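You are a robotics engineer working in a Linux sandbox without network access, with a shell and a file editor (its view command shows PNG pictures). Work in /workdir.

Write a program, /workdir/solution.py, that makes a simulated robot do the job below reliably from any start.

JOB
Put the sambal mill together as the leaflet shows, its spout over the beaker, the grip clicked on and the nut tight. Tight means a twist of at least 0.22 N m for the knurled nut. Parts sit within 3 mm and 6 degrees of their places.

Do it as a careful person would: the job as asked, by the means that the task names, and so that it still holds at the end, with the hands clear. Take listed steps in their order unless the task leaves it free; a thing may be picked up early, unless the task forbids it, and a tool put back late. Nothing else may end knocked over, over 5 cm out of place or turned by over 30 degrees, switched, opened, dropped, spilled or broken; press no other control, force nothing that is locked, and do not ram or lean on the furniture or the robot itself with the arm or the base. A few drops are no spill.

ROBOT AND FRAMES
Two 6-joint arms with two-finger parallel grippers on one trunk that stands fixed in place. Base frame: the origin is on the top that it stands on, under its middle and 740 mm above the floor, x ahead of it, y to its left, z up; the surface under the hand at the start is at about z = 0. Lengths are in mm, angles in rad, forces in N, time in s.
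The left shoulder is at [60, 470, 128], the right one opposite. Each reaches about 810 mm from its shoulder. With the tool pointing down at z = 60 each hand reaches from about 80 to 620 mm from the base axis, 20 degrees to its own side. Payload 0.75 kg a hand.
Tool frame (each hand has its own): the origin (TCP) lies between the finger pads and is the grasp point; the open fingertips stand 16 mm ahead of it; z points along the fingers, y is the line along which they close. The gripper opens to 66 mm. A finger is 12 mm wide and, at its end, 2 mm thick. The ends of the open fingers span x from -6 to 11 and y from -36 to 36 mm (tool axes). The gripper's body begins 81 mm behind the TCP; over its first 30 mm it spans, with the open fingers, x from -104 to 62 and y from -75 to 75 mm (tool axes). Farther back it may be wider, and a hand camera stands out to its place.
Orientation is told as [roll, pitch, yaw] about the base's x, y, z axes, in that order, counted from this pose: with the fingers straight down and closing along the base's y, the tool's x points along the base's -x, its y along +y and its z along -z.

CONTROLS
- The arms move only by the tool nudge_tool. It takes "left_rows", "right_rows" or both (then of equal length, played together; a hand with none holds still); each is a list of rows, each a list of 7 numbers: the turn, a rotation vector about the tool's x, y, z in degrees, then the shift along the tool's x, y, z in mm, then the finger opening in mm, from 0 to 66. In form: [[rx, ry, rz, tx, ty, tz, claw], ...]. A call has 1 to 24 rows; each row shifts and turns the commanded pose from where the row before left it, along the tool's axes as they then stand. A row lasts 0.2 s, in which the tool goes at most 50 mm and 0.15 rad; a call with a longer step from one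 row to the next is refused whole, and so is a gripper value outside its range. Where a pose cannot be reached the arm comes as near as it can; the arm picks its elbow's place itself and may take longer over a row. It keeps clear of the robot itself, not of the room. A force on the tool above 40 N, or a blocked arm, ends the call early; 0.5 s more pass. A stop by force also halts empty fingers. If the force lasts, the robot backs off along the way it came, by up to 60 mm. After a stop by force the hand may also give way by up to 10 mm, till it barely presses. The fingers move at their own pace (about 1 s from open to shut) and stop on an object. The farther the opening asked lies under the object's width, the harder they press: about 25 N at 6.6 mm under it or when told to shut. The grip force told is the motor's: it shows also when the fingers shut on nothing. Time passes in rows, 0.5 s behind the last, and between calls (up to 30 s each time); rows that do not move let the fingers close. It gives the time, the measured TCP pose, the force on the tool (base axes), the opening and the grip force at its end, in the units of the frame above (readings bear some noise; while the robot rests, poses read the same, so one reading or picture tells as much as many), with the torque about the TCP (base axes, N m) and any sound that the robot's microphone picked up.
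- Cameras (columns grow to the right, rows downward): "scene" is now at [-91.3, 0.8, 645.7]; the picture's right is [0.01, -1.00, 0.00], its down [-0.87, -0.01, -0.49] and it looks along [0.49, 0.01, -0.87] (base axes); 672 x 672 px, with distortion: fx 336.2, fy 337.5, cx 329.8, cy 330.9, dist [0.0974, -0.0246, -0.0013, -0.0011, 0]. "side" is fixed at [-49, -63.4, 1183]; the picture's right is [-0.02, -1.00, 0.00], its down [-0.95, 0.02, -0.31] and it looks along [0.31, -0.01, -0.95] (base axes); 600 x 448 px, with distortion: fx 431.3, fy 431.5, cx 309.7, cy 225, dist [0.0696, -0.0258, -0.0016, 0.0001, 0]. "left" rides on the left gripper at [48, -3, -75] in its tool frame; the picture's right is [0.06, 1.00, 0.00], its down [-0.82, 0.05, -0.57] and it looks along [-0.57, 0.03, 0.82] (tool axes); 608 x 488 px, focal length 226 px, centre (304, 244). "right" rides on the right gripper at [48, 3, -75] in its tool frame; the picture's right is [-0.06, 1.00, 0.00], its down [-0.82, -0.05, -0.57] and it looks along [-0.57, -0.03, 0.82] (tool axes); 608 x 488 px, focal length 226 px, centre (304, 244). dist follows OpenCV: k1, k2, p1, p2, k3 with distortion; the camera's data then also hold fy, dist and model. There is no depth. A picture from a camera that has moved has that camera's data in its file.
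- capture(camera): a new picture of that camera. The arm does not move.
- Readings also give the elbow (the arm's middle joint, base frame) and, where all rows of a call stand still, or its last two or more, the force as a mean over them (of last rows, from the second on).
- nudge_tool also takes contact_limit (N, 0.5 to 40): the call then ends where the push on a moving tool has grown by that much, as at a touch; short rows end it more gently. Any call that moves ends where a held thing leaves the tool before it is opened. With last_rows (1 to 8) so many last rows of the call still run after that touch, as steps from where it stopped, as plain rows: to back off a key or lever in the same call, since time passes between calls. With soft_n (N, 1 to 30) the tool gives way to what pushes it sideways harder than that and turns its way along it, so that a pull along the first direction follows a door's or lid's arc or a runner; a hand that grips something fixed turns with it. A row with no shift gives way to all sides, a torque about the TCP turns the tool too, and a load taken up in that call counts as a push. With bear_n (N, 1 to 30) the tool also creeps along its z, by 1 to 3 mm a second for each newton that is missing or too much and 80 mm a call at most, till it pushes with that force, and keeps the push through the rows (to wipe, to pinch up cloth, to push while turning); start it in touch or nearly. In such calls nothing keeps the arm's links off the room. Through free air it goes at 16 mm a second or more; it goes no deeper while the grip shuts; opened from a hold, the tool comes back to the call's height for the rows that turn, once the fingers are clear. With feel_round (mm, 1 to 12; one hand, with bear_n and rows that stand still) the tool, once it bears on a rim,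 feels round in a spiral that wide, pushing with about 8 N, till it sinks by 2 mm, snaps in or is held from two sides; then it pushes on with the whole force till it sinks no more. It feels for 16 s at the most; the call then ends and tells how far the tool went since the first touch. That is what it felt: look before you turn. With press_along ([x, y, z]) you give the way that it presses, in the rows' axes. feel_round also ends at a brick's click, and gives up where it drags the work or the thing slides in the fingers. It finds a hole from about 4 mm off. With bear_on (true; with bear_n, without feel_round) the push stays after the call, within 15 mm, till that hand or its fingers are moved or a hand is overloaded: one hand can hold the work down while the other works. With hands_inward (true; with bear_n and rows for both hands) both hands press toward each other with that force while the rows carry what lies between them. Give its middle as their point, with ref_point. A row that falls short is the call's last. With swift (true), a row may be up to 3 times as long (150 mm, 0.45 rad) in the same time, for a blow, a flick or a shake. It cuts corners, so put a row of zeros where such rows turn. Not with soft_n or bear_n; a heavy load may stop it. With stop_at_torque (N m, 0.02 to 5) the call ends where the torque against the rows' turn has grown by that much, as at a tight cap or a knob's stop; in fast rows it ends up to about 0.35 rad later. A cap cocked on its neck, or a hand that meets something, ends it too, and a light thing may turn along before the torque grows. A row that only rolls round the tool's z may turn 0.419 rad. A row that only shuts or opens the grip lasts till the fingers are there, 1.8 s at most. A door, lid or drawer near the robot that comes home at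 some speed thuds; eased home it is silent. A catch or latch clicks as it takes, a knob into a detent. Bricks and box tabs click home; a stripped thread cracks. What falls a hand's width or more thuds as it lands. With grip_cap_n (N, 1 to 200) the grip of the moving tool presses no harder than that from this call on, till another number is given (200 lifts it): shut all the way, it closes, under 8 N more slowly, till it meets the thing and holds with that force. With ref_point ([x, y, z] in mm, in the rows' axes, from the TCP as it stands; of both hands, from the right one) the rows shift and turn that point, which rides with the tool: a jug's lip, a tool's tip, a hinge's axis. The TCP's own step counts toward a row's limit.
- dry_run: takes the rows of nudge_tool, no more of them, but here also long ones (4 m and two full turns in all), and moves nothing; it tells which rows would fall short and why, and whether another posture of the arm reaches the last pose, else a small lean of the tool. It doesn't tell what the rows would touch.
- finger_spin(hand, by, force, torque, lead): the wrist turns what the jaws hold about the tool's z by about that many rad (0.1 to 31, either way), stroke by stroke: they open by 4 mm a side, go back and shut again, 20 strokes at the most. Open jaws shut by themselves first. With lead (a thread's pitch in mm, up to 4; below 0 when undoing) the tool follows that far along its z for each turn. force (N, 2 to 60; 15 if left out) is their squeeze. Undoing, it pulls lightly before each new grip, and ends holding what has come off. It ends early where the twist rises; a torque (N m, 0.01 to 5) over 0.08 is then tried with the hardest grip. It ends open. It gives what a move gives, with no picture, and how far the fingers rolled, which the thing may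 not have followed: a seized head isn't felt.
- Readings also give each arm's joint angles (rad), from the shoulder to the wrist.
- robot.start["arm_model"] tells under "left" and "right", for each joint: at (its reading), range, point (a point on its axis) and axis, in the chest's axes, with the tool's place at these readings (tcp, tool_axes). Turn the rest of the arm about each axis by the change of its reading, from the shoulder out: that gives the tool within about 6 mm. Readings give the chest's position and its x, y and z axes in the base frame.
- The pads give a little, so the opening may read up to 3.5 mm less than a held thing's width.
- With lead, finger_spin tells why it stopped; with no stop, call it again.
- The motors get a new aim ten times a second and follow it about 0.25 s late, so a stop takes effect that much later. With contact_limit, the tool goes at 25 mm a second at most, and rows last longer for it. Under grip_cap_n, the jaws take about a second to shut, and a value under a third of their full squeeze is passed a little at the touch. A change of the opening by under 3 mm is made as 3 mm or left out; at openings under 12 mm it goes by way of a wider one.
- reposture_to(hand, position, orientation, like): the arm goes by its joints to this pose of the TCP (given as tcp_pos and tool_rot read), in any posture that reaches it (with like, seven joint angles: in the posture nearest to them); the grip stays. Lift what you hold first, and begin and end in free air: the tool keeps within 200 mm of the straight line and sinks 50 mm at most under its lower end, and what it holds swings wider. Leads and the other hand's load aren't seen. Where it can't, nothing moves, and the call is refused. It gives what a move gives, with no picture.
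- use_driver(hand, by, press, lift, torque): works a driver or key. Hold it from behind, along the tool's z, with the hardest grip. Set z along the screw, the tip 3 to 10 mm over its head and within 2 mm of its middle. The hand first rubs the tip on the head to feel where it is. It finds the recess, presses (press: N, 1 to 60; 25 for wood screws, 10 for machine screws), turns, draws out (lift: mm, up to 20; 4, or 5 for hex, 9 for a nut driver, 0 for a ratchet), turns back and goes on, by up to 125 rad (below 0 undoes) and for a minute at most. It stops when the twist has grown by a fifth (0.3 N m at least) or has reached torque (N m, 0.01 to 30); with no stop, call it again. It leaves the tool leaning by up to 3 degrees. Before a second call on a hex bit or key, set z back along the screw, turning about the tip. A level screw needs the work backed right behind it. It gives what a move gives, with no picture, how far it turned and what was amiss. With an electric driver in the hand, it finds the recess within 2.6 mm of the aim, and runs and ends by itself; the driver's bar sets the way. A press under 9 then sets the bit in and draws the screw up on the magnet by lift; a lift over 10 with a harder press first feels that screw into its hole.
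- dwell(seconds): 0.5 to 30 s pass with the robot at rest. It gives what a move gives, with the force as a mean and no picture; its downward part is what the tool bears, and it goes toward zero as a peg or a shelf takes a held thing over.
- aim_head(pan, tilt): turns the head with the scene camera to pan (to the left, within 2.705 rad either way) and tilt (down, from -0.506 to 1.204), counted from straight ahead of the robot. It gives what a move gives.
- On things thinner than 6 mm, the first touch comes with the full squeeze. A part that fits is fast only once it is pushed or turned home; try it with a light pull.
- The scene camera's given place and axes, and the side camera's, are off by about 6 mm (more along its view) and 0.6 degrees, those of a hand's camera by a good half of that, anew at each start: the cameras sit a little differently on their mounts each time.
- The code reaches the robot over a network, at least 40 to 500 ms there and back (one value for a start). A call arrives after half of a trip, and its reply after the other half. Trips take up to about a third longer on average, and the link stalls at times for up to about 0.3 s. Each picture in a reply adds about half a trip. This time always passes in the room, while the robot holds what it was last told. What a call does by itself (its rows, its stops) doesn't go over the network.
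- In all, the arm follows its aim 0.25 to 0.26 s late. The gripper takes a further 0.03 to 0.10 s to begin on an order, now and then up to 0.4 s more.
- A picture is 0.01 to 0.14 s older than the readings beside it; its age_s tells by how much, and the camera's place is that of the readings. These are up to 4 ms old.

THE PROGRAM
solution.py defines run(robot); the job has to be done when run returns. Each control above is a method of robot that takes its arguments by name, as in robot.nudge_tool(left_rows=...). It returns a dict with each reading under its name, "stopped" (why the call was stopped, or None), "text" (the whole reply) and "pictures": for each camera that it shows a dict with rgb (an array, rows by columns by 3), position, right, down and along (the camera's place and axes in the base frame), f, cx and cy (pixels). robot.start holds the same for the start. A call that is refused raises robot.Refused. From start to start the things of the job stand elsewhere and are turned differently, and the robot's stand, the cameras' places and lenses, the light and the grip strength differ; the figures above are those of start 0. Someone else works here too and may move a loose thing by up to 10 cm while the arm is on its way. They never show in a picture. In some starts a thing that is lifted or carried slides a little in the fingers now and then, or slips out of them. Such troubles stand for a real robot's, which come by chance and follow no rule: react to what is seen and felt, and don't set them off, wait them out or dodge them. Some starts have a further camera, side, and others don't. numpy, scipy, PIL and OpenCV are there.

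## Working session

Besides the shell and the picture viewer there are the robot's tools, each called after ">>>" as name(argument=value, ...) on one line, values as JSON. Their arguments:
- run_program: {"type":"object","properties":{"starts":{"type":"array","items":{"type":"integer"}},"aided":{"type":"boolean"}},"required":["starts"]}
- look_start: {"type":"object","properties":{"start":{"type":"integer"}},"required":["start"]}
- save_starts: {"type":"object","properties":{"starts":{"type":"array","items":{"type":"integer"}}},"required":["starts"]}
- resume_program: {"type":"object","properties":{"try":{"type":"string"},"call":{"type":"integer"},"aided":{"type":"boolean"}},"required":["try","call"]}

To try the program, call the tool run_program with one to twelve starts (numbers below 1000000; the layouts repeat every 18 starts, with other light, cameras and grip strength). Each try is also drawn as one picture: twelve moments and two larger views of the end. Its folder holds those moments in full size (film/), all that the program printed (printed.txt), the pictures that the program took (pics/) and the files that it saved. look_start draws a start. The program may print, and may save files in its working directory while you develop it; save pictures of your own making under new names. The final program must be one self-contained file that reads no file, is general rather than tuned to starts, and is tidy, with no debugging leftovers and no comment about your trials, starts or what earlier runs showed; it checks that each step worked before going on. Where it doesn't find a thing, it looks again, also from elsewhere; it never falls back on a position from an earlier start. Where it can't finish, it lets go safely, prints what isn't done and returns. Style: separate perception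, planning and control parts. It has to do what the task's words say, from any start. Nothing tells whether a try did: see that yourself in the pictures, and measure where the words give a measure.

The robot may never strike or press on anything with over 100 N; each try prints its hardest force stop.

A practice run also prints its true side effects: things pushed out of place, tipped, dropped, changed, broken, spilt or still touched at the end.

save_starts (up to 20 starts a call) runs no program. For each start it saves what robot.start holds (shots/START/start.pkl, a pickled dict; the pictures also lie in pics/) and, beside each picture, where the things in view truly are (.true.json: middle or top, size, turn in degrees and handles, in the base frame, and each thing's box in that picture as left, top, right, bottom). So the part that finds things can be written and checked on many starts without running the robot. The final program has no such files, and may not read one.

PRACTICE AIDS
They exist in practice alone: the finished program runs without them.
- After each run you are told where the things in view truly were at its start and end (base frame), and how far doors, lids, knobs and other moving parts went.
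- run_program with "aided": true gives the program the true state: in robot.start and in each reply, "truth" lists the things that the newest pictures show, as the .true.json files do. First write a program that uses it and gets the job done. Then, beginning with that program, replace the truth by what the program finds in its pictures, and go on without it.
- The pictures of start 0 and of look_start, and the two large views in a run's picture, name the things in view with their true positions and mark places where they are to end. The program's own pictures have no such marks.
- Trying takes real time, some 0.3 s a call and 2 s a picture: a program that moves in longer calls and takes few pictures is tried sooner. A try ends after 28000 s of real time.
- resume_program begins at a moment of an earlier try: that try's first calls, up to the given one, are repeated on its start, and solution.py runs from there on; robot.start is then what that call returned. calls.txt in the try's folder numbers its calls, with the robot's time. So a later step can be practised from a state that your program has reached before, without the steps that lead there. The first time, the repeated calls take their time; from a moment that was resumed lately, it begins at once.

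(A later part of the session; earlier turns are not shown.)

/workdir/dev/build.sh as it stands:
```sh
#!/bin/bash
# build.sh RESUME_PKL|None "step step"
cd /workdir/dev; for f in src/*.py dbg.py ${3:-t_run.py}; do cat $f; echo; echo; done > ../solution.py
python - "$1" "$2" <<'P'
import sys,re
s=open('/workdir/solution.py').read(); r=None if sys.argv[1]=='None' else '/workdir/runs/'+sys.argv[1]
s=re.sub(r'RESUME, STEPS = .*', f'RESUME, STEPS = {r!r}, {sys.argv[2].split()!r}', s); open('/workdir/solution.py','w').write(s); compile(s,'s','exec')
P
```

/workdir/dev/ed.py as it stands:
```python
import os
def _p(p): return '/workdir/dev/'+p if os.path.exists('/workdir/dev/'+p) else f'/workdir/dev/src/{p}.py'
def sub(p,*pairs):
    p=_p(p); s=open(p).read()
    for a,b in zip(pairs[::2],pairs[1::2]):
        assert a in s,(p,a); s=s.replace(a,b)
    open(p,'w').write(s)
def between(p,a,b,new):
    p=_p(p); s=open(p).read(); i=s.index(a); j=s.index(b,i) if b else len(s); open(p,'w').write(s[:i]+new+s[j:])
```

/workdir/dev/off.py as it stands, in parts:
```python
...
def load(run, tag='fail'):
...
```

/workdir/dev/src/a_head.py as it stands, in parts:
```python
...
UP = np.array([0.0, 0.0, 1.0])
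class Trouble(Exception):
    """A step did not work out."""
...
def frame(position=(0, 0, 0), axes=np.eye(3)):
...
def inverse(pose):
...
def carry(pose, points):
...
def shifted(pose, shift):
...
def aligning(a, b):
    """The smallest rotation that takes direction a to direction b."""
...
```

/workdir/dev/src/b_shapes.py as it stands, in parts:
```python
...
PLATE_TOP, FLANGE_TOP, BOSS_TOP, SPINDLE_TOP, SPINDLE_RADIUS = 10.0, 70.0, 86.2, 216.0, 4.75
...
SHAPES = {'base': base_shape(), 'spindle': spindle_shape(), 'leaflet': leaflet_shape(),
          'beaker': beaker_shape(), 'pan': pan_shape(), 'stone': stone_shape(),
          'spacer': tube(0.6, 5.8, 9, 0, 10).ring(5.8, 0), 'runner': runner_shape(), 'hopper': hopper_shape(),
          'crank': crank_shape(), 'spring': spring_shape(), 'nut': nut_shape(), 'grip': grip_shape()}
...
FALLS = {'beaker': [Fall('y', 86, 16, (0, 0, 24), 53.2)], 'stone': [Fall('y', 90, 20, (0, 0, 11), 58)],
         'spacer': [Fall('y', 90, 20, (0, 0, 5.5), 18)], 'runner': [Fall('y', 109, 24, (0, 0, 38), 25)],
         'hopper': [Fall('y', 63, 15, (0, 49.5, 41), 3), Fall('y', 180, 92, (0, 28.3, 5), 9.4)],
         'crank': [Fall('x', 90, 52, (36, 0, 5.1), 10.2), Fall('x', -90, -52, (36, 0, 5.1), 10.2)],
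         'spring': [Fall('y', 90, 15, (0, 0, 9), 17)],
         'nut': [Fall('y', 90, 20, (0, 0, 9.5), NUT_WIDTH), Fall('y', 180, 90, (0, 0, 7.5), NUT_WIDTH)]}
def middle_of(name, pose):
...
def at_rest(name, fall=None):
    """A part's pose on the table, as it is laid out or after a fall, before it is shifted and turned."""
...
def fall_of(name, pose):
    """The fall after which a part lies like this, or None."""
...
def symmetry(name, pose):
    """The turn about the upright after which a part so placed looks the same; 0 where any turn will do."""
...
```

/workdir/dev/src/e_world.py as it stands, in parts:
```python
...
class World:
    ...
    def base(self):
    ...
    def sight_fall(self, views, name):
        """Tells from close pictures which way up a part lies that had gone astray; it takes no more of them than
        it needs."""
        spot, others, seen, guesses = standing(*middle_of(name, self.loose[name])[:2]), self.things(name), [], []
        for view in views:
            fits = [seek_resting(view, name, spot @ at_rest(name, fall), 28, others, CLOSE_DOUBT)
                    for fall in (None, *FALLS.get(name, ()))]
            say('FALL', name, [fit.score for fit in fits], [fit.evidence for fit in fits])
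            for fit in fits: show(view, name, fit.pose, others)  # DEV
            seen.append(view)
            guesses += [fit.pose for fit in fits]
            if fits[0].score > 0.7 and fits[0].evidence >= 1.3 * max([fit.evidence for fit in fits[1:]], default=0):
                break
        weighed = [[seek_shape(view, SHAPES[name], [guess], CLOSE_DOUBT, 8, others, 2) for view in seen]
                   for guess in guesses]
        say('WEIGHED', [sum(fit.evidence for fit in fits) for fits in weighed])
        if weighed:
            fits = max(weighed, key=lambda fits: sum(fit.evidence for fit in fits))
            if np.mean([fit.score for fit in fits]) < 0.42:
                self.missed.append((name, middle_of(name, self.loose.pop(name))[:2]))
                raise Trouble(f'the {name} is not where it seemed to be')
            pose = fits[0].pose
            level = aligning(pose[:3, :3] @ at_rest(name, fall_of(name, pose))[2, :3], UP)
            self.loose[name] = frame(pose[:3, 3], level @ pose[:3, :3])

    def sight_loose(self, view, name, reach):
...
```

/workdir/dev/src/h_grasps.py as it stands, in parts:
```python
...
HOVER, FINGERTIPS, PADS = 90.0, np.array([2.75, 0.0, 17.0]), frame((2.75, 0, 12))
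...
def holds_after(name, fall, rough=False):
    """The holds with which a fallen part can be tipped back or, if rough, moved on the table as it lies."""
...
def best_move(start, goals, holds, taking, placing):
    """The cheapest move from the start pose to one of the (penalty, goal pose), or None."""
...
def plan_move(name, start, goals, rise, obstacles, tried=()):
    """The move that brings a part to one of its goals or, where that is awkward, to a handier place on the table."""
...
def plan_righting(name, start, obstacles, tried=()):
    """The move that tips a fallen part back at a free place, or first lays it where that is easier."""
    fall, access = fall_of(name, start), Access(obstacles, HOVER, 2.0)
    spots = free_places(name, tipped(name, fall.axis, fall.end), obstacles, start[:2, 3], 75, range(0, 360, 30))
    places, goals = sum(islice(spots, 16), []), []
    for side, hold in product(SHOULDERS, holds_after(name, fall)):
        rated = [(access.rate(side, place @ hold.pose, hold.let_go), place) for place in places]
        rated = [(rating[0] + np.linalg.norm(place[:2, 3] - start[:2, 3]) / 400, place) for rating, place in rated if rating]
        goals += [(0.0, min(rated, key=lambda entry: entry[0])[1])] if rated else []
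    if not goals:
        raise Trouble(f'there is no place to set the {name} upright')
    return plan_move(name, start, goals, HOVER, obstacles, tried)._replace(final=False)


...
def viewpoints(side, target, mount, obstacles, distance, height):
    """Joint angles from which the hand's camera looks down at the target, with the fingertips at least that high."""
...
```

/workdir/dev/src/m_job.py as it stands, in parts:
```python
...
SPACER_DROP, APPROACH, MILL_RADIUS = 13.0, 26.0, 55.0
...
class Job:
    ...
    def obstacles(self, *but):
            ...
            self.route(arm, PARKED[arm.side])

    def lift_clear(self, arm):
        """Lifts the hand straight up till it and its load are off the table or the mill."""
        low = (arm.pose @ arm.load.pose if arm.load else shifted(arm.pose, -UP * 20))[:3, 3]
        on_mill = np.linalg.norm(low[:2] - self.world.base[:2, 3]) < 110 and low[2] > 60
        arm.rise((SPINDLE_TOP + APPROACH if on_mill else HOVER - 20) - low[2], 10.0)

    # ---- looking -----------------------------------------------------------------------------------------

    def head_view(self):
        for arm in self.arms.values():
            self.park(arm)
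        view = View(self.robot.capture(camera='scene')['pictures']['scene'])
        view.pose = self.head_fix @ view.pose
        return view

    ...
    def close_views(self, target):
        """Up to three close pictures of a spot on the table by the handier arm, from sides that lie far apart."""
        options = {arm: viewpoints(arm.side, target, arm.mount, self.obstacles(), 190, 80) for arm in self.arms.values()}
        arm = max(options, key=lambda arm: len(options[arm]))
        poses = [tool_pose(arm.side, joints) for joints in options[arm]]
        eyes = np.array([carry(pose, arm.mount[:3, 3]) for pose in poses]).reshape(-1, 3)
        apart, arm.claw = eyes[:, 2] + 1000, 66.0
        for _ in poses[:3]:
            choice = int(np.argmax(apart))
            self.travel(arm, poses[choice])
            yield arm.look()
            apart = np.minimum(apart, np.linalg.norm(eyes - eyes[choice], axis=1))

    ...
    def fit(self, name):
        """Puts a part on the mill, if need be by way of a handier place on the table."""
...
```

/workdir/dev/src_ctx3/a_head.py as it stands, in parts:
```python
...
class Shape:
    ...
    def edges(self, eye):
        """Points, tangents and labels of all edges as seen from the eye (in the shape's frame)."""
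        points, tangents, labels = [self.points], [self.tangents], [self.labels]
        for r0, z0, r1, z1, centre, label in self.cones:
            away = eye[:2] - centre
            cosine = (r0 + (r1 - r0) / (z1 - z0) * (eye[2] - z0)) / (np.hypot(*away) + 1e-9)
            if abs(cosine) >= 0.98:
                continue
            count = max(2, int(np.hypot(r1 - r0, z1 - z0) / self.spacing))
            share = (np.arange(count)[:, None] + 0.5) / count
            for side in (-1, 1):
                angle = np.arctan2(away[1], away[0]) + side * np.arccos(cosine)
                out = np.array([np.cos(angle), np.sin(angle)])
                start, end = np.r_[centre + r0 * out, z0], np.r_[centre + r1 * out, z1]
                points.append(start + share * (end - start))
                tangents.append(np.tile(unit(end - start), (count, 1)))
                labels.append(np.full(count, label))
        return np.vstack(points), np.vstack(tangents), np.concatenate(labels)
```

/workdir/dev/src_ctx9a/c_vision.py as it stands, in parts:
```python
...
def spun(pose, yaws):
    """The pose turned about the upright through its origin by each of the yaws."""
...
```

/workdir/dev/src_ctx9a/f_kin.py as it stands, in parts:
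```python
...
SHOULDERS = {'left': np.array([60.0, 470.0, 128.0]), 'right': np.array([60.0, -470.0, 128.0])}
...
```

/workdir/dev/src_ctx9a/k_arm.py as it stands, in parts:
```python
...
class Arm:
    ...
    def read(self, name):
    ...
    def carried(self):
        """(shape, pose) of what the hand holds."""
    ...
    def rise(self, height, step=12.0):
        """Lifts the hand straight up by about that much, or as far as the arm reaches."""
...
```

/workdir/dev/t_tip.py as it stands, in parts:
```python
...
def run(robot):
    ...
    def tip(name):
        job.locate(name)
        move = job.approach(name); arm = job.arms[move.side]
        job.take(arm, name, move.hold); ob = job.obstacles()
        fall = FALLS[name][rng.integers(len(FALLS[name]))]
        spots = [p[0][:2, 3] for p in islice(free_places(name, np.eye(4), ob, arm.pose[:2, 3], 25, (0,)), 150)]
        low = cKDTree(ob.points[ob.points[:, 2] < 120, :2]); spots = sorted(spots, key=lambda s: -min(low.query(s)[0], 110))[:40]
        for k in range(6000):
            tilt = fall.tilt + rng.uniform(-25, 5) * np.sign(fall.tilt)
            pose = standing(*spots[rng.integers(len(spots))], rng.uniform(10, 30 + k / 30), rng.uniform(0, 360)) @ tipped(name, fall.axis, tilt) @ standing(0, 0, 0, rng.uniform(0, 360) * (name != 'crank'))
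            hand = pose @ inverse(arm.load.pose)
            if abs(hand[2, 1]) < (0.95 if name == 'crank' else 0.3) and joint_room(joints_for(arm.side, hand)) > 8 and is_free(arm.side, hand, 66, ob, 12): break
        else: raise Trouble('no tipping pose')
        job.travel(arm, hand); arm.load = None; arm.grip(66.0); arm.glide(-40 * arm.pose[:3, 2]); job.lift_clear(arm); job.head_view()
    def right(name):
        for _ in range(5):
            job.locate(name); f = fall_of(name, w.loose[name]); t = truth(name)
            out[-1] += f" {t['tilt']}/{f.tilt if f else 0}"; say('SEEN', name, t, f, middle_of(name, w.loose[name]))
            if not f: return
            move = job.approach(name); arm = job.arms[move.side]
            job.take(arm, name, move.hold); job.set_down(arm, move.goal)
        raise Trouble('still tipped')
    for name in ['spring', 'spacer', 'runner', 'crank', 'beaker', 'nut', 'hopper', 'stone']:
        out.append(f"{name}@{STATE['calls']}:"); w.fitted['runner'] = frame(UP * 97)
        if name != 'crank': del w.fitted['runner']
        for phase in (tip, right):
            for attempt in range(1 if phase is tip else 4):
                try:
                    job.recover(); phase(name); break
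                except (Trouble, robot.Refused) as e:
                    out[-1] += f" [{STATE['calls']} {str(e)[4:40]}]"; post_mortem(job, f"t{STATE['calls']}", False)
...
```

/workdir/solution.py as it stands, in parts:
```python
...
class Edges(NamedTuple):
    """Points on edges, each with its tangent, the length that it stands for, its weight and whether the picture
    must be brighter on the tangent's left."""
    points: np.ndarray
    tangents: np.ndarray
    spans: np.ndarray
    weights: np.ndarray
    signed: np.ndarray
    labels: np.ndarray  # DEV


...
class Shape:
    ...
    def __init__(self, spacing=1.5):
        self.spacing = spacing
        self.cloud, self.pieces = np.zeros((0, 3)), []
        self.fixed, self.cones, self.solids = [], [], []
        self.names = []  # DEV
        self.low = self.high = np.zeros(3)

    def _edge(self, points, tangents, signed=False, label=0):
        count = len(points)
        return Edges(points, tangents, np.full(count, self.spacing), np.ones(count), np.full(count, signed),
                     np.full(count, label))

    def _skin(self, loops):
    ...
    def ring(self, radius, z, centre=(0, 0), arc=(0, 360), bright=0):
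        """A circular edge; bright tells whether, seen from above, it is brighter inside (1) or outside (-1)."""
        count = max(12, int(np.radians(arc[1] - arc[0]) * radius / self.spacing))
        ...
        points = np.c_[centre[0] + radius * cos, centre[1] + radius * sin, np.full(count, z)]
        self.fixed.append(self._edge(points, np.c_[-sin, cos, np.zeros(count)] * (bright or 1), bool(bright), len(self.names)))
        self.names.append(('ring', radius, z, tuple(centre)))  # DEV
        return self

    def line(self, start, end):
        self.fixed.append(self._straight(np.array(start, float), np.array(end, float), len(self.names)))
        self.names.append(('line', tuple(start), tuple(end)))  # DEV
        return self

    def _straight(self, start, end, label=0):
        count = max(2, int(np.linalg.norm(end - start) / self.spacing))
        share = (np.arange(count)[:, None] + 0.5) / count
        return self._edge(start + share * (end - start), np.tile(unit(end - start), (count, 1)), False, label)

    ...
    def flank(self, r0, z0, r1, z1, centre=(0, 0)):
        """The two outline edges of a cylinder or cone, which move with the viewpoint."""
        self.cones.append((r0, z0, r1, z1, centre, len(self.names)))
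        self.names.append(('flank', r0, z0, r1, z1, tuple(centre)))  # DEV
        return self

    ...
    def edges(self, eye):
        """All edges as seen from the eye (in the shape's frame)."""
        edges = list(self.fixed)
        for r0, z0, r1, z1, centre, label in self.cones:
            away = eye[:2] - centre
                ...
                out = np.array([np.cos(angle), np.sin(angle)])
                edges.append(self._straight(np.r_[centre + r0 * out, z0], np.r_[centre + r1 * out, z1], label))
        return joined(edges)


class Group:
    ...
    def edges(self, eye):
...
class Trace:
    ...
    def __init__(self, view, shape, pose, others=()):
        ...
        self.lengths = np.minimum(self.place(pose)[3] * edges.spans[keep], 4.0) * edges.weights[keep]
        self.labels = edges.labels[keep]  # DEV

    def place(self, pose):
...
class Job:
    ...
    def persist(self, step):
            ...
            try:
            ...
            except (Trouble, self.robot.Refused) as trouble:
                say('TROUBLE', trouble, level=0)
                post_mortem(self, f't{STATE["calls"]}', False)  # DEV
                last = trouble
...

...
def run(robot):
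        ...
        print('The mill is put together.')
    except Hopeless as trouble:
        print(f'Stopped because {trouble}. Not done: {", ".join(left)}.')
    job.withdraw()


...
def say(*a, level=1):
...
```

```bash
cd /workdir/dev; python - <<'E'
import re,glob,numpy as np
from collections import defaultdict
R=defaultdict(list)
for f in sorted(glob.glob('/workdir/runs/045*/log.txt')):
    txt=open(f).read()
    for w,name,tilt in re.findall(r"WEIGHED \[(.*?)\]\n\[\d+\] SEEN (\w+) .*?'tilt': (\d+)",txt):
        w=np.array(w.split(),float); n={'nut':3,'hopper':3,'crank':3}.get(name,2)
        if len(w): R[name].append(tilt+':'+'/'.join('%d'%x for x in w.reshape(-1,n).max(0))+'(%d)'%(len(w)//n))
for k,v in R.items(): print(k,' '.join(v))
E
python - <<'E'
from ed import *
sub('e_world',
'''        if weighed:
            fits = max(weighed, key=lambda fits: sum(fit.evidence for fit in fits))
            if np.mean([fit.score for fit in fits]) < 0.42:
                self.missed.append((name, middle_of(name, self.loose.pop(name))[:2]))
                raise Trouble(f'the {name} is not where it seemed to be')
            pose = fits[0].pose
            level = aligning(pose[:3, :3] @ at_rest(name, fall_of(name, pose))[2, :3], UP)
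            self.loose[name] = frame(pose[:3, 3], level @ pose[:3, :3])
''','''        fits = max(weighed, key=lambda fits: sum(fit.evidence for fit in fits), default=[])
        if sum(fit.score - 0.42 for fit in fits) <= 0:
            self.missed.append((name, middle_of(name, self.loose.pop(name))[:2]))
            raise Trouble(f'the {name} is not where it seemed to be')
        pose = fits[0].pose
        level = aligning(pose[:3, :3] @ at_rest(name, fall_of(name, pose))[2, :3], UP)
        self.loose[name] = frame(pose[:3, 3], level @ pose[:3, :3])
''')
sub('h_grasps',
'''    return plan_move(name, start, goals, HOVER, obstacles, tried)._replace(final=False)
''','''    alike = spun(start, range(0, 360, 360 if symmetry(name, start) else 30))
    moves = [(best_move(pose, goals, holds, access, access), pose) for pose in alike]
    pose = min(moves, key=lambda entry: entry[0].cost if entry[0] else np.inf)[1]
    move, spin = plan_move(name, pose, goals, HOVER, obstacles, tried), inverse(start) @ pose
    return move._replace(hold=move.hold._replace(pose=spin @ move.hold.pose), goal=move.goal @ inverse(spin), final=False)
''',
"    places, goals = sum(islice(spots, 16), []), []\n    for side, hold in product(SHOULDERS, holds_after(name, fall)):",
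"    places, holds, goals = sum(islice(spots, 16), []), holds_after(name, fall), []\n    for side, hold in product(SHOULDERS, holds):")
sub('m_job',
'''        low = (arm.pose @ arm.load.pose if arm.load else shifted(arm.pose, -UP * 20))[:3, 3]
''','''        low = (arm.pose @ arm.load.pose if arm.load else shifted(arm.pose, -UP * 20))[:3, 3]
        if arm.load and arm.load.hold.fall:
            low[2] = carry(arm.pose @ arm.load.pose, SHAPES[arm.load.name].cloud)[:, 2].min()
''',
'''        options = {arm: viewpoints(arm.side, target, arm.mount, self.obstacles(), 190, 80) for arm in self.arms.values()}
        arm = max(options, key=lambda arm: len(options[arm]))
''','''        for distance in (190, 260, 330):
            options = {arm: viewpoints(arm.side, target, arm.mount, self.obstacles(), distance, 80)
                       for arm in self.arms.values()}
            arm = max(options, key=lambda arm: len(options[arm]))
            if options[arm]:
                break
''')
E
```

```text
spring 90:0/107(3) 0:163/40(3) 90:58/140(3) 90:57/140(3) 0:124/29(1) 0:144/57(1) 90:26/162(3) 180:134/33(1) 90:52/139(3) 90:48/148(3) 180:111/34(1) 90:17/100(3) 90:46/129(3) 90:33/128(3) 90:45/103(3) 0:128/41(1)
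spacer 90:93/207(3) 180:108/31(1) 0:122/48(1) 0:120/47(1) 180:127/42(1) 0:125/41(1) 180:121/47(1)
runner 108:-228/605(3) 0:357/-17(1) 109:-101/749(3) 0:368/-3(1) 108:-119/701(3) 0:360/2(1) 108:-272/560(3) 0:368/8(1) 109:-293/465(3) 0:360/-26(1) 108:-70/584(3) 0:397/27(1)
crank 90:377/806/547(3) 0:243/62/39(1) 0:395/92/65(1) 0:348/56/74(1) 0:374/57/35(1) 0:335/89/38(1) 0:397/82/97(1)
hopper 0:760/4/-3(1) 0:760/133/59(1) 180:-307/-297/1072(3) 180:-174/-144/1410(3) 180:-211/-149/1226(3) 0:754/61/33(1) 0:730/15/-6(1) 9:643/149/6(1)
stone 0:360/-41(2) 0:220/67(1) 90:5/609(3) 0:198/64(1) 90:10/611(3) 180:215/27(1) 0:215/39(1) 90:6/553(3) 180:195/39(1)
beaker 86:64/528(3) 0:262/79(1) 86:54/584(3) 0:435/77(2) 86:59/652(3) 0:332/126(1) 85:67/683(3) 0:315/85(1) 86:10/633(3) 0:359/127(1)
nut 0:456/151/401(3) 180:446/121/500(3) 179:424/121/498(3) 180:426/115/495(3) 180:420/109/485(3) 178:426/109/490(3) 180:418/135/504(3) 180:426/125/505(3) 180:429/117/507(3) 90:129/333/84(3) 0:452/90/376(3) 0:276/57/217(2) 90:164/423/195(3) 0:496/176/422(3)
```

```bash
cd /workdir/dev; python - <<'E'
from ed import *
between('m_job',"        low = (arm.pose @ arm.load.pose if arm.load","    # ---- looking",'''        spot = (arm.pose @ arm.load.pose if arm.load else arm.pose)[:2, 3]
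        low = min([carry(pose, shape.cloud)[:, 2].min() for shape, pose in arm.carried()], default=arm.pose[2, 3] - 20)
        on_mill = np.linalg.norm(spot - self.world.base[:2, 3]) < 110 and low > 60
        arm.rise((SPINDLE_TOP + APPROACH if on_mill else HOVER - 20) - low, 10.0)

''')
sub('t_tip.py',"['spring', 'spacer', 'runner', 'crank', 'beaker', 'nut', 'hopper', 'stone']","['crank', 'nut', 'hopper', 'crank', 'nut', 'hopper']",
"fall = FALLS[name][rng.integers(len(FALLS[name]))]","fall = FALLS[name][rng.integers(2) if name == 'crank' else 1]",
"tilt = fall.tilt + rng.uniform(-25, 5) * np.sign(fall.tilt)","tilt = fall.tilt + (rng.uniform(0, 12) * np.sign(fall.tilt) if name == 'crank' else rng.uniform(-62, -35))",
"rng.uniform(10, 30 + k / 30)","rng.uniform(2, 8 + k / 50)")
E
./build.sh None "" t_tip.py
```

```text
(no output)
```

>>> run_program(starts=[9,11,13,14], aided=true)

```text
start 9: the program ran to its end; ended at 458 s after 262 calls; force stops 0; side effects: none; picture: runs/046_start9/film.png
truly, at the start (base frame, mm): steel beaker middle [315.0, 434.0, 23.0], turned 64.0 degrees; spouted catch pan middle [173.0, 160.0, 14.0], turned -68.0 degrees; grooved bed stone middle [197.0, -147.0, 11.0], turned 32.0 degrees; brass spacer middle [353.0, 233.0, 5.0], turned -155.0 degrees; runner stone middle [79.0, -101.0, 40.0], turned -98.0 degrees; mill hopper middle [373.0, 73.0, 23.0], turned 87.0 degrees; crank arm middle [61.0, -235.0, 18.0], turned -99.0 degrees; pressure spring middle [3.0, 201.0, 9.0], turned 177.0 degrees; knurled nut middle [227.0, -280.0, 8.0], turned -174.0 degrees; wooden crank grip middle [121.0, -331.0, 14.0], turned 19.0 degrees; leaflet middle [389.0, -306.0, 133.0], turned -92.0 degrees; tomato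 middle [441.0, 450.0, 24.0], turned -90.0 degrees; tomato middle [436.0, 335.0, 25.0], turned -10.0 degrees; tomato middle [486.0, 390.0, 25.0], turned -50.0 degrees; enamel plate middle [461.0, 390.0, 8.0], turned -90.0 degrees
truly, at the end (base frame, mm): steel beaker middle [315.0, 434.0, 23.0], turned 64.0 degrees; spouted catch pan middle [173.0, 160.0, 14.0], turned -68.0 degrees; grooved bed stone middle [197.0, -147.0, 11.0], turned 32.0 degrees; brass spacer middle [353.0, 233.0, 5.0], turned -155.0 degrees; runner stone middle [79.0, -101.0, 40.0], turned -98.0 degrees; mill hopper middle [433.0, -94.0, 26.0], turned 110.0 degrees; crank arm middle [97.0, -200.0, 18.0], turned 0.0 degrees; pressure spring middle [3.0, 201.0, 9.0], turned 177.0 degrees; knurled nut middle [234.0, -275.0, 8.0], turned -154.0 degrees; wooden crank grip middle [121.0, -331.0, 14.0], turned 19.0 degrees; leaflet middle [389.0, -306.0, 133.0], turned -92.0 degrees; tomato middle [436.0, 335.0, 25.0], turned -10.0 degrees; tomato middle [486.0, 390.0, 25.0], turned -50.0 degrees; leaflet middle [475.0, -805.0, 133.0], turned -90.0 degrees; enamel plate middle [461.0, 390.0, 8.0], turned -90.0 degrees
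crank@22: [43 ipping pose] 0/0
nut@65: [86 ipping pose] 0/0
hopper@108: 0/0
crank@141: [163 ipping pose] 0/0
nut@185: [206 ipping pose] 0/0
hopper@228: 5/0

start 11: the program ran to its end; ended at 668 s after 300 calls; force stops 0; side effects: none; picture: runs/046_start11/film.png
truly, at the start (base frame, mm): steel beaker middle [351.0, 320.0, 23.0], turned 72.0 degrees; spouted catch pan middle [341.0, 161.0, 14.0], turned 180.0 degrees; grooved bed stone middle [183.0, 244.0, 11.0], turned 26.0 degrees; brass spacer middle [447.0, 262.0, 5.0], turned 19.0 degrees; runner stone middle [387.0, -183.0, 40.0], turned -20.0 degrees; mill hopper middle [481.0, 1.0, 23.0], turned -85.0 degrees; crank arm middle [313.0, -416.0, 18.0], turned 38.0 degrees; pressure spring middle [457.0, 93.0, 9.0], turned 62.0 degrees; knurled nut middle [171.0, -184.0, 8.0], turned 92.0 degrees; wooden crank grip middle [277.0, -141.0, 14.0], turned -22.0 degrees; leaflet middle [661.0, -281.0, 133.0], turned -91.0 degrees
truly, at the end (base frame, mm): steel beaker middle [351.0, 320.0, 23.0], turned 72.0 degrees; spouted catch pan middle [341.0, 161.0, 14.0], turned 180.0 degrees; grooved bed stone middle [183.0, 244.0, 11.0], turned 26.0 degrees; brass spacer middle [447.0, 262.0, 5.0], turned 19.0 degrees; runner stone middle [387.0, -183.0, 40.0], turned -20.0 degrees; mill hopper middle [213.0, 31.0, 23.0], turned 17.0 degrees; crank arm middle [253.0, -301.0, 18.0], turned 140.0 degrees; pressure spring middle [457.0, 93.0, 9.0], turned 62.0 degrees; knurled nut middle [140.0, 52.0, 8.0], turned -2.0 degrees; wooden crank grip middle [277.0, -141.0, 14.0], turned -22.0 degrees
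crank@25: [48 ipping pose] 0/0
nut@69: 0/0
hopper@107: 0/0
crank@142: [164 ipping pose] 0/0
nut@186: 90/90 0/0
hopper@265: 0/0

start 13: the program ran to its end; ended at 774 s after 371 calls; force stops 0; side effects: none; picture: runs/046_start13/film.png
truly, at the start (base frame, mm): steel beaker middle [263.0, 370.0, 23.0], turned 49.0 degrees; spouted catch pan middle [376.0, 153.0, 14.0], turned -25.0 degrees; grooved bed stone middle [198.0, 222.0, 11.0], turned 103.0 degrees; brass spacer middle [505.0, 228.0, 5.0], turned 74.0 degrees; runner stone middle [388.0, -400.0, 40.0], turned 112.0 degrees; mill hopper middle [434.0, -187.0, 23.0], turned 8.0 degrees; crank arm middle [201.0, -177.0, 18.0], turned -173.0 degrees; pressure spring middle [85.0, 25.0, 9.0], turned 46.0 degrees; knurled nut middle [421.0, -302.0, 8.0], turned 118.0 degrees; wooden crank grip middle [295.0, -390.0, 14.0], turned 91.0 degrees; leaflet middle [625.0, -270.0, 133.0], turned -90.0 degrees
truly, at the end (base frame, mm): steel beaker middle [263.0, 370.0, 23.0], turned 49.0 degrees; spouted catch pan middle [376.0, 153.0, 14.0], turned -25.0 degrees; grooved bed stone middle [198.0, 222.0, 11.0], turned 103.0 degrees; brass spacer middle [505.0, 228.0, 5.0], turned 74.0 degrees; runner stone middle [388.0, -400.0, 40.0], turned 112.0 degrees; mill hopper middle [347.0, -225.0, 23.0], turned -115.0 degrees; crank arm middle [199.0, -171.0, 18.0], turned 139.0 degrees; pressure spring middle [85.0, 25.0, 9.0], turned 46.0 degrees; knurled nut middle [45.0, -173.0, 8.0], turned -26.0 degrees; wooden crank grip middle [295.0, -390.0, 14.0], turned 91.0 degrees; leaflet middle [625.0, -270.0, 133.0], turned -90.0 degrees; tomato middle [591.0, 400.0, 24.0], turned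 -90.0 degrees
crank@24: [44 crank has slipped out of the fingers] 0/0
nut@54: 90/90 0/0
hopper@138: 0/0
crank@172: [194 ipping pose] 0/0
nut@215: 180/180 90/90 0/0
hopper@339: 0/0

start 14: the program ran to its end; ended at 670 s after 281 calls; force stops 0; side effects: none; picture: runs/046_start14/film.png
truly, at the start (base frame, mm): steel beaker middle [181.0, 379.0, 23.0], turned 124.0 degrees; spouted catch pan middle [363.0, 485.0, 14.0], turned 101.0 degrees; grooved bed stone middle [326.0, 364.0, 11.0], turned 95.0 degrees; brass spacer middle [141.0, 122.0, 5.0], turned 143.0 degrees; runner stone middle [111.0, -84.0, 40.0], turned -19.0 degrees; mill hopper middle [336.0, -231.0, 23.0], turned 132.0 degrees; crank arm middle [170.0, -199.0, 18.0], turned -169.0 degrees; pressure spring middle [257.0, 422.0, 9.0], turned -4.0 degrees; knurled nut middle [338.0, -41.0, 8.0], turned -20.0 degrees; wooden crank grip middle [140.0, 45.0, 14.0], turned 76.0 degrees; tomato middle [536.0, 385.0, 25.0], turned -10.0 degrees; enamel plate middle [561.0, 440.0, 8.0], turned -90.0 degrees; tomato middle [541.0, 500.0, 24.0], turned -90.0 degrees; tomato middle [586.0, 440.0, 25.0], turned -50.0 degrees; paper rice parcel middle [366.0, -795.0, 24.0], turned -90.0 degrees
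truly, at the end (base frame, mm): steel beaker middle [181.0, 379.0, 23.0], turned 124.0 degrees; spouted catch pan middle [363.0, 485.0, 14.0], turned 101.0 degrees; grooved bed stone middle [325.0, 367.0, 11.0], turned 94.0 degrees; brass spacer middle [141.0, 122.0, 5.0], turned 143.0 degrees; runner stone middle [111.0, -84.0, 40.0], turned -19.0 degrees; mill hopper middle [255.0, 258.0, 23.0], turned -115.0 degrees; crank arm middle [247.0, -214.0, 18.0], turned -21.0 degrees; pressure spring middle [257.0, 422.0, 9.0], turned -4.0 degrees; knurled nut middle [447.0, 269.0, 8.0], turned -132.0 degrees; wooden crank grip middle [140.0, 45.0, 14.0], turned 76.0 degrees; tomato middle [536.0, 385.0, 25.0], turned -10.0 degrees; enamel plate middle [561.0, 440.0, 8.0], turned -90.0 degrees; tomato middle [541.0, 500.0, 24.0], turned -90.0 degrees; tomato middle [586.0, 440.0, 25.0], turned -50.0 degrees; paper rice parcel middle [366.0, -795.0, 24.0], turned -90.0 degrees
crank@24: [47 ipping pose] 0/0
nut@69: 0/0
hopper@102: 0/0
crank@136: [157 ipping pose] 0/0
nut@179: 90/90 [231 nut has slipped out of the fingers] 0/0
hopper@244: 0/0
```

View /workdir/runs/044_start41/film.png

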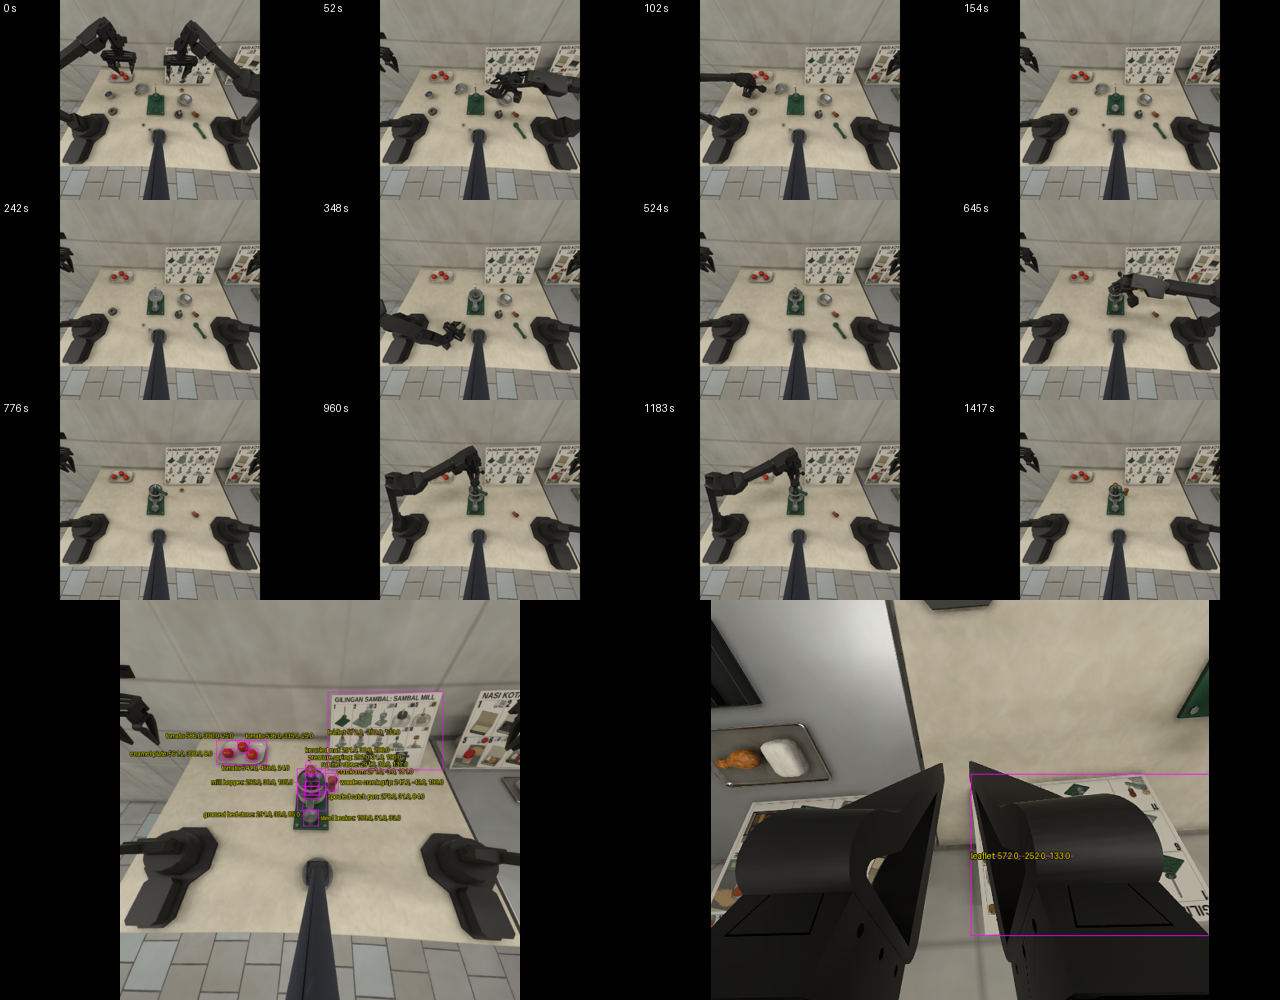

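```bash
cd /workdir; cp -r dev/src dev/src_ctx9b; ls runs/044_start41/film | head -20; ls start0 start0/pics; python -c "import pyflakes" ; python -c "import pycodestyle"
```

```text
00_0s.png
01_52s.png
02_102s.png
03_154s.png
04_242s.png
05_348s.png
06_524s.png
07_645s.png
08_776s.png
09_960s.png
10_1183s.png
11_1417s.png
start0:
pics

start0/pics:
000_left.json
000_left.png
000_right.json
000_right.png
000_scene.json
000_scene.png
000_side.json
000_side.pngTraceback (most recent call last):
  File "<string>", line 1, in <module>
    import pyflakes
ModuleNotFoundError: No module named 'pyflakes'
Traceback (most recent call last):
  File "<string>", line 1, in <module>
    import pycodestyle
ModuleNotFoundError: No module named 'pycodestyle'
```

```bash
cd /workdir/dev; python - <<'E'
from ed import *
sub('a_head',
"    labels: np.ndarray  # DEV\n","",
"        self.names = []  # DEV\n","",
'''    def _edge(self, points, tangents, signed=False, label=0):
        count = len(points)
        return Edges(points, tangents, np.full(count, self.spacing), np.ones(count), np.full(count, signed),
                     np.full(count, label))
''','''    def _edge(self, points, tangents, signed=False):
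        count = len(points)
        return Edges(points, tangents, np.full(count, self.spacing), np.ones(count), np.full(count, signed))
''',
", bool(bright), len(self.names)))",", bool(bright)))",
"        self.names.append(('ring', radius, z, tuple(centre)))  # DEV\n","",
"np.array(end, float), len(self.names)))","np.array(end, float)))",
"        self.names.append(('line', tuple(start), tuple(end)))  # DEV\n","",
"def _straight(self, start, end, label=0):","def _straight(self, start, end):",
"(count, 1)), False, label)","(count, 1)))",
"z1, centre, len(self.names)))","z1, centre))",
"        self.names.append(('flank', r0, z0, r1, z1, tuple(centre)))  # DEV\n","",
"for r0, z0, r1, z1, centre, label in self.cones","for r0, z0, r1, z1, centre in self.cones",
"np.r_[centre + r1 * out, z1], label))","np.r_[centre + r1 * out, z1]))")
sub('c_vision',"        self.labels = edges.labels[keep]  # DEV\n","")
sub('m_job',"                say('TROUBLE', trouble, level=0)\n","                print(f'Setback: {trouble}.')\n                say('TROUBLE', trouble)\n",
"""    except Hopeless as trouble:
        print(f'Stopped because {trouble}. Not done: {", ".join(left)}.')""","""    except Exception as trouble:
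        print(f'Stopped: {trouble}. Not done: {", ".join(left)}.')""")
E
cat > final.py <<'E'
"""Makes the clean solution.py from src/."""
import ast, glob, re, sys
parts=[]
for f in sorted(glob.glob('/workdir/dev/src/*.py')):
    text=open(f).read(); lines=text.split('\n'); drop=set()
    for node in ast.walk(ast.parse(text)):
        if isinstance(node,ast.Expr) and isinstance(node.value,ast.Call) and getattr(node.value.func,'id','') in ('say','show'):
            drop|=set(range(node.lineno-1,node.end_lineno))
    parts.append('\n'.join(l for i,l in enumerate(lines) if i not in drop and '# DEV' not in l).strip('\n'))
s='\n\n\n'.join(parts)+'\n'
tree=ast.parse(s)
open(sys.argv[1] if len(sys.argv)>1 else '/workdir/solution.py','w').write(s)
for i,l in enumerate(s.split('\n'),1):
    if len(l)>120: print('LONG',i,len(l),l.strip()[:60])
import builtins
used={n.id for n in ast.walk(tree) if isinstance(n,ast.Name) and isinstance(n.ctx,ast.Load)}|{n.attr for n in ast.walk(tree) if isinstance(n,ast.Attribute) and isinstance(n.ctx,ast.Load)}
stored={n.id for n in ast.walk(tree) if isinstance(n,ast.Name) and isinstance(n.ctx,ast.Store)}|{n.name for n in ast.walk(tree) if isinstance(n,(ast.FunctionDef,ast.ClassDef))}|{a.asname or a.name for n in ast.walk(tree) if isinstance(n,(ast.Import,ast.ImportFrom)) for a in n.names}
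args={a.arg for a in ast.walk(tree) if isinstance(a,ast.arg)}|{h.name for h in ast.walk(tree) if isinstance(h,ast.ExceptHandler)}
print('unused:',sorted(stored-used-{'_','run','__init__'}))
print('undefined:',sorted({n.id for n in ast.walk(tree) if isinstance(n,ast.Name) and isinstance(n.ctx,ast.Load)}-stored-args-set(dir(builtins))))
top={t.id for n in tree.body if isinstance(n,ast.Assign) for x in n.targets for t in ast.walk(x) if isinstance(t,ast.Name)}|{n.name for n in tree.body if isinstance(n,(ast.FunctionDef,ast.ClassDef))}|{a.asname or a.name for n in tree.body if isinstance(n,(ast.Import,ast.ImportFrom)) for a in n.names}
def check(fn,outer):
    st={n.id for n in ast.walk(fn) if isinstance(n,ast.Name) and isinstance(n.ctx,ast.Store)}|{n.name for n in ast.walk(fn) if isinstance(n,ast.FunctionDef) and n is not fn}|{h.name for h in ast.walk(fn) if isinstance(h,ast.ExceptHandler)}
    ar={a.arg for a in ast.walk(fn) if isinstance(a,ast.arg)}; ld={n.id for n in ast.walk(fn) if isinstance(n,ast.Name) and isinstance(n.ctx,ast.Load)}
    u=(st|ar)-ld-{'_','self',None}; m=ld-st-ar-outer
    if u or m: print('in',fn.name,'unused',u,'missing',m)
for n in tree.body:
    for fn in ([n] if isinstance(n,ast.FunctionDef) else [x for x in getattr(n,'body',[]) if isinstance(x,ast.FunctionDef)]): check(fn,top|set(dir(builtins)))
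print(len(s.split('\n')),'lines')
E
python final.py /tmp/clean.py
```

```text
LONG 287 122 edges = [(shape.edges(carry(inverse(pose), eye)), pose, weig
LONG 553 127 self.view, self.points, self.tangents, self.signed = view, e
LONG 832 128 return seek_shape(view, SHAPES[name], starts, doubt, reach, 
LONG 907 123 misses = [weight @ step_between(tool_pose(side, read + self.
LONG 1065 121 fits = [probe_shape(view, SHAPES[name], shifted(base @ place
LONG 1236 122 middle = moved(tool_pose(side, (start + end) / 2), chance.no
LONG 1412 125 rated = [(rating[0] + np.linalg.norm(place[:2, 3] - start[:2
LONG 1420 122 return move._replace(hold=move.hold._replace(pose=spin @ mov
LONG 1750 121 commands.append(frame(pivot + shift, turn('z', twist * swell
unused: ['on_level', 'upright']
undefined: []
2337 lines
```

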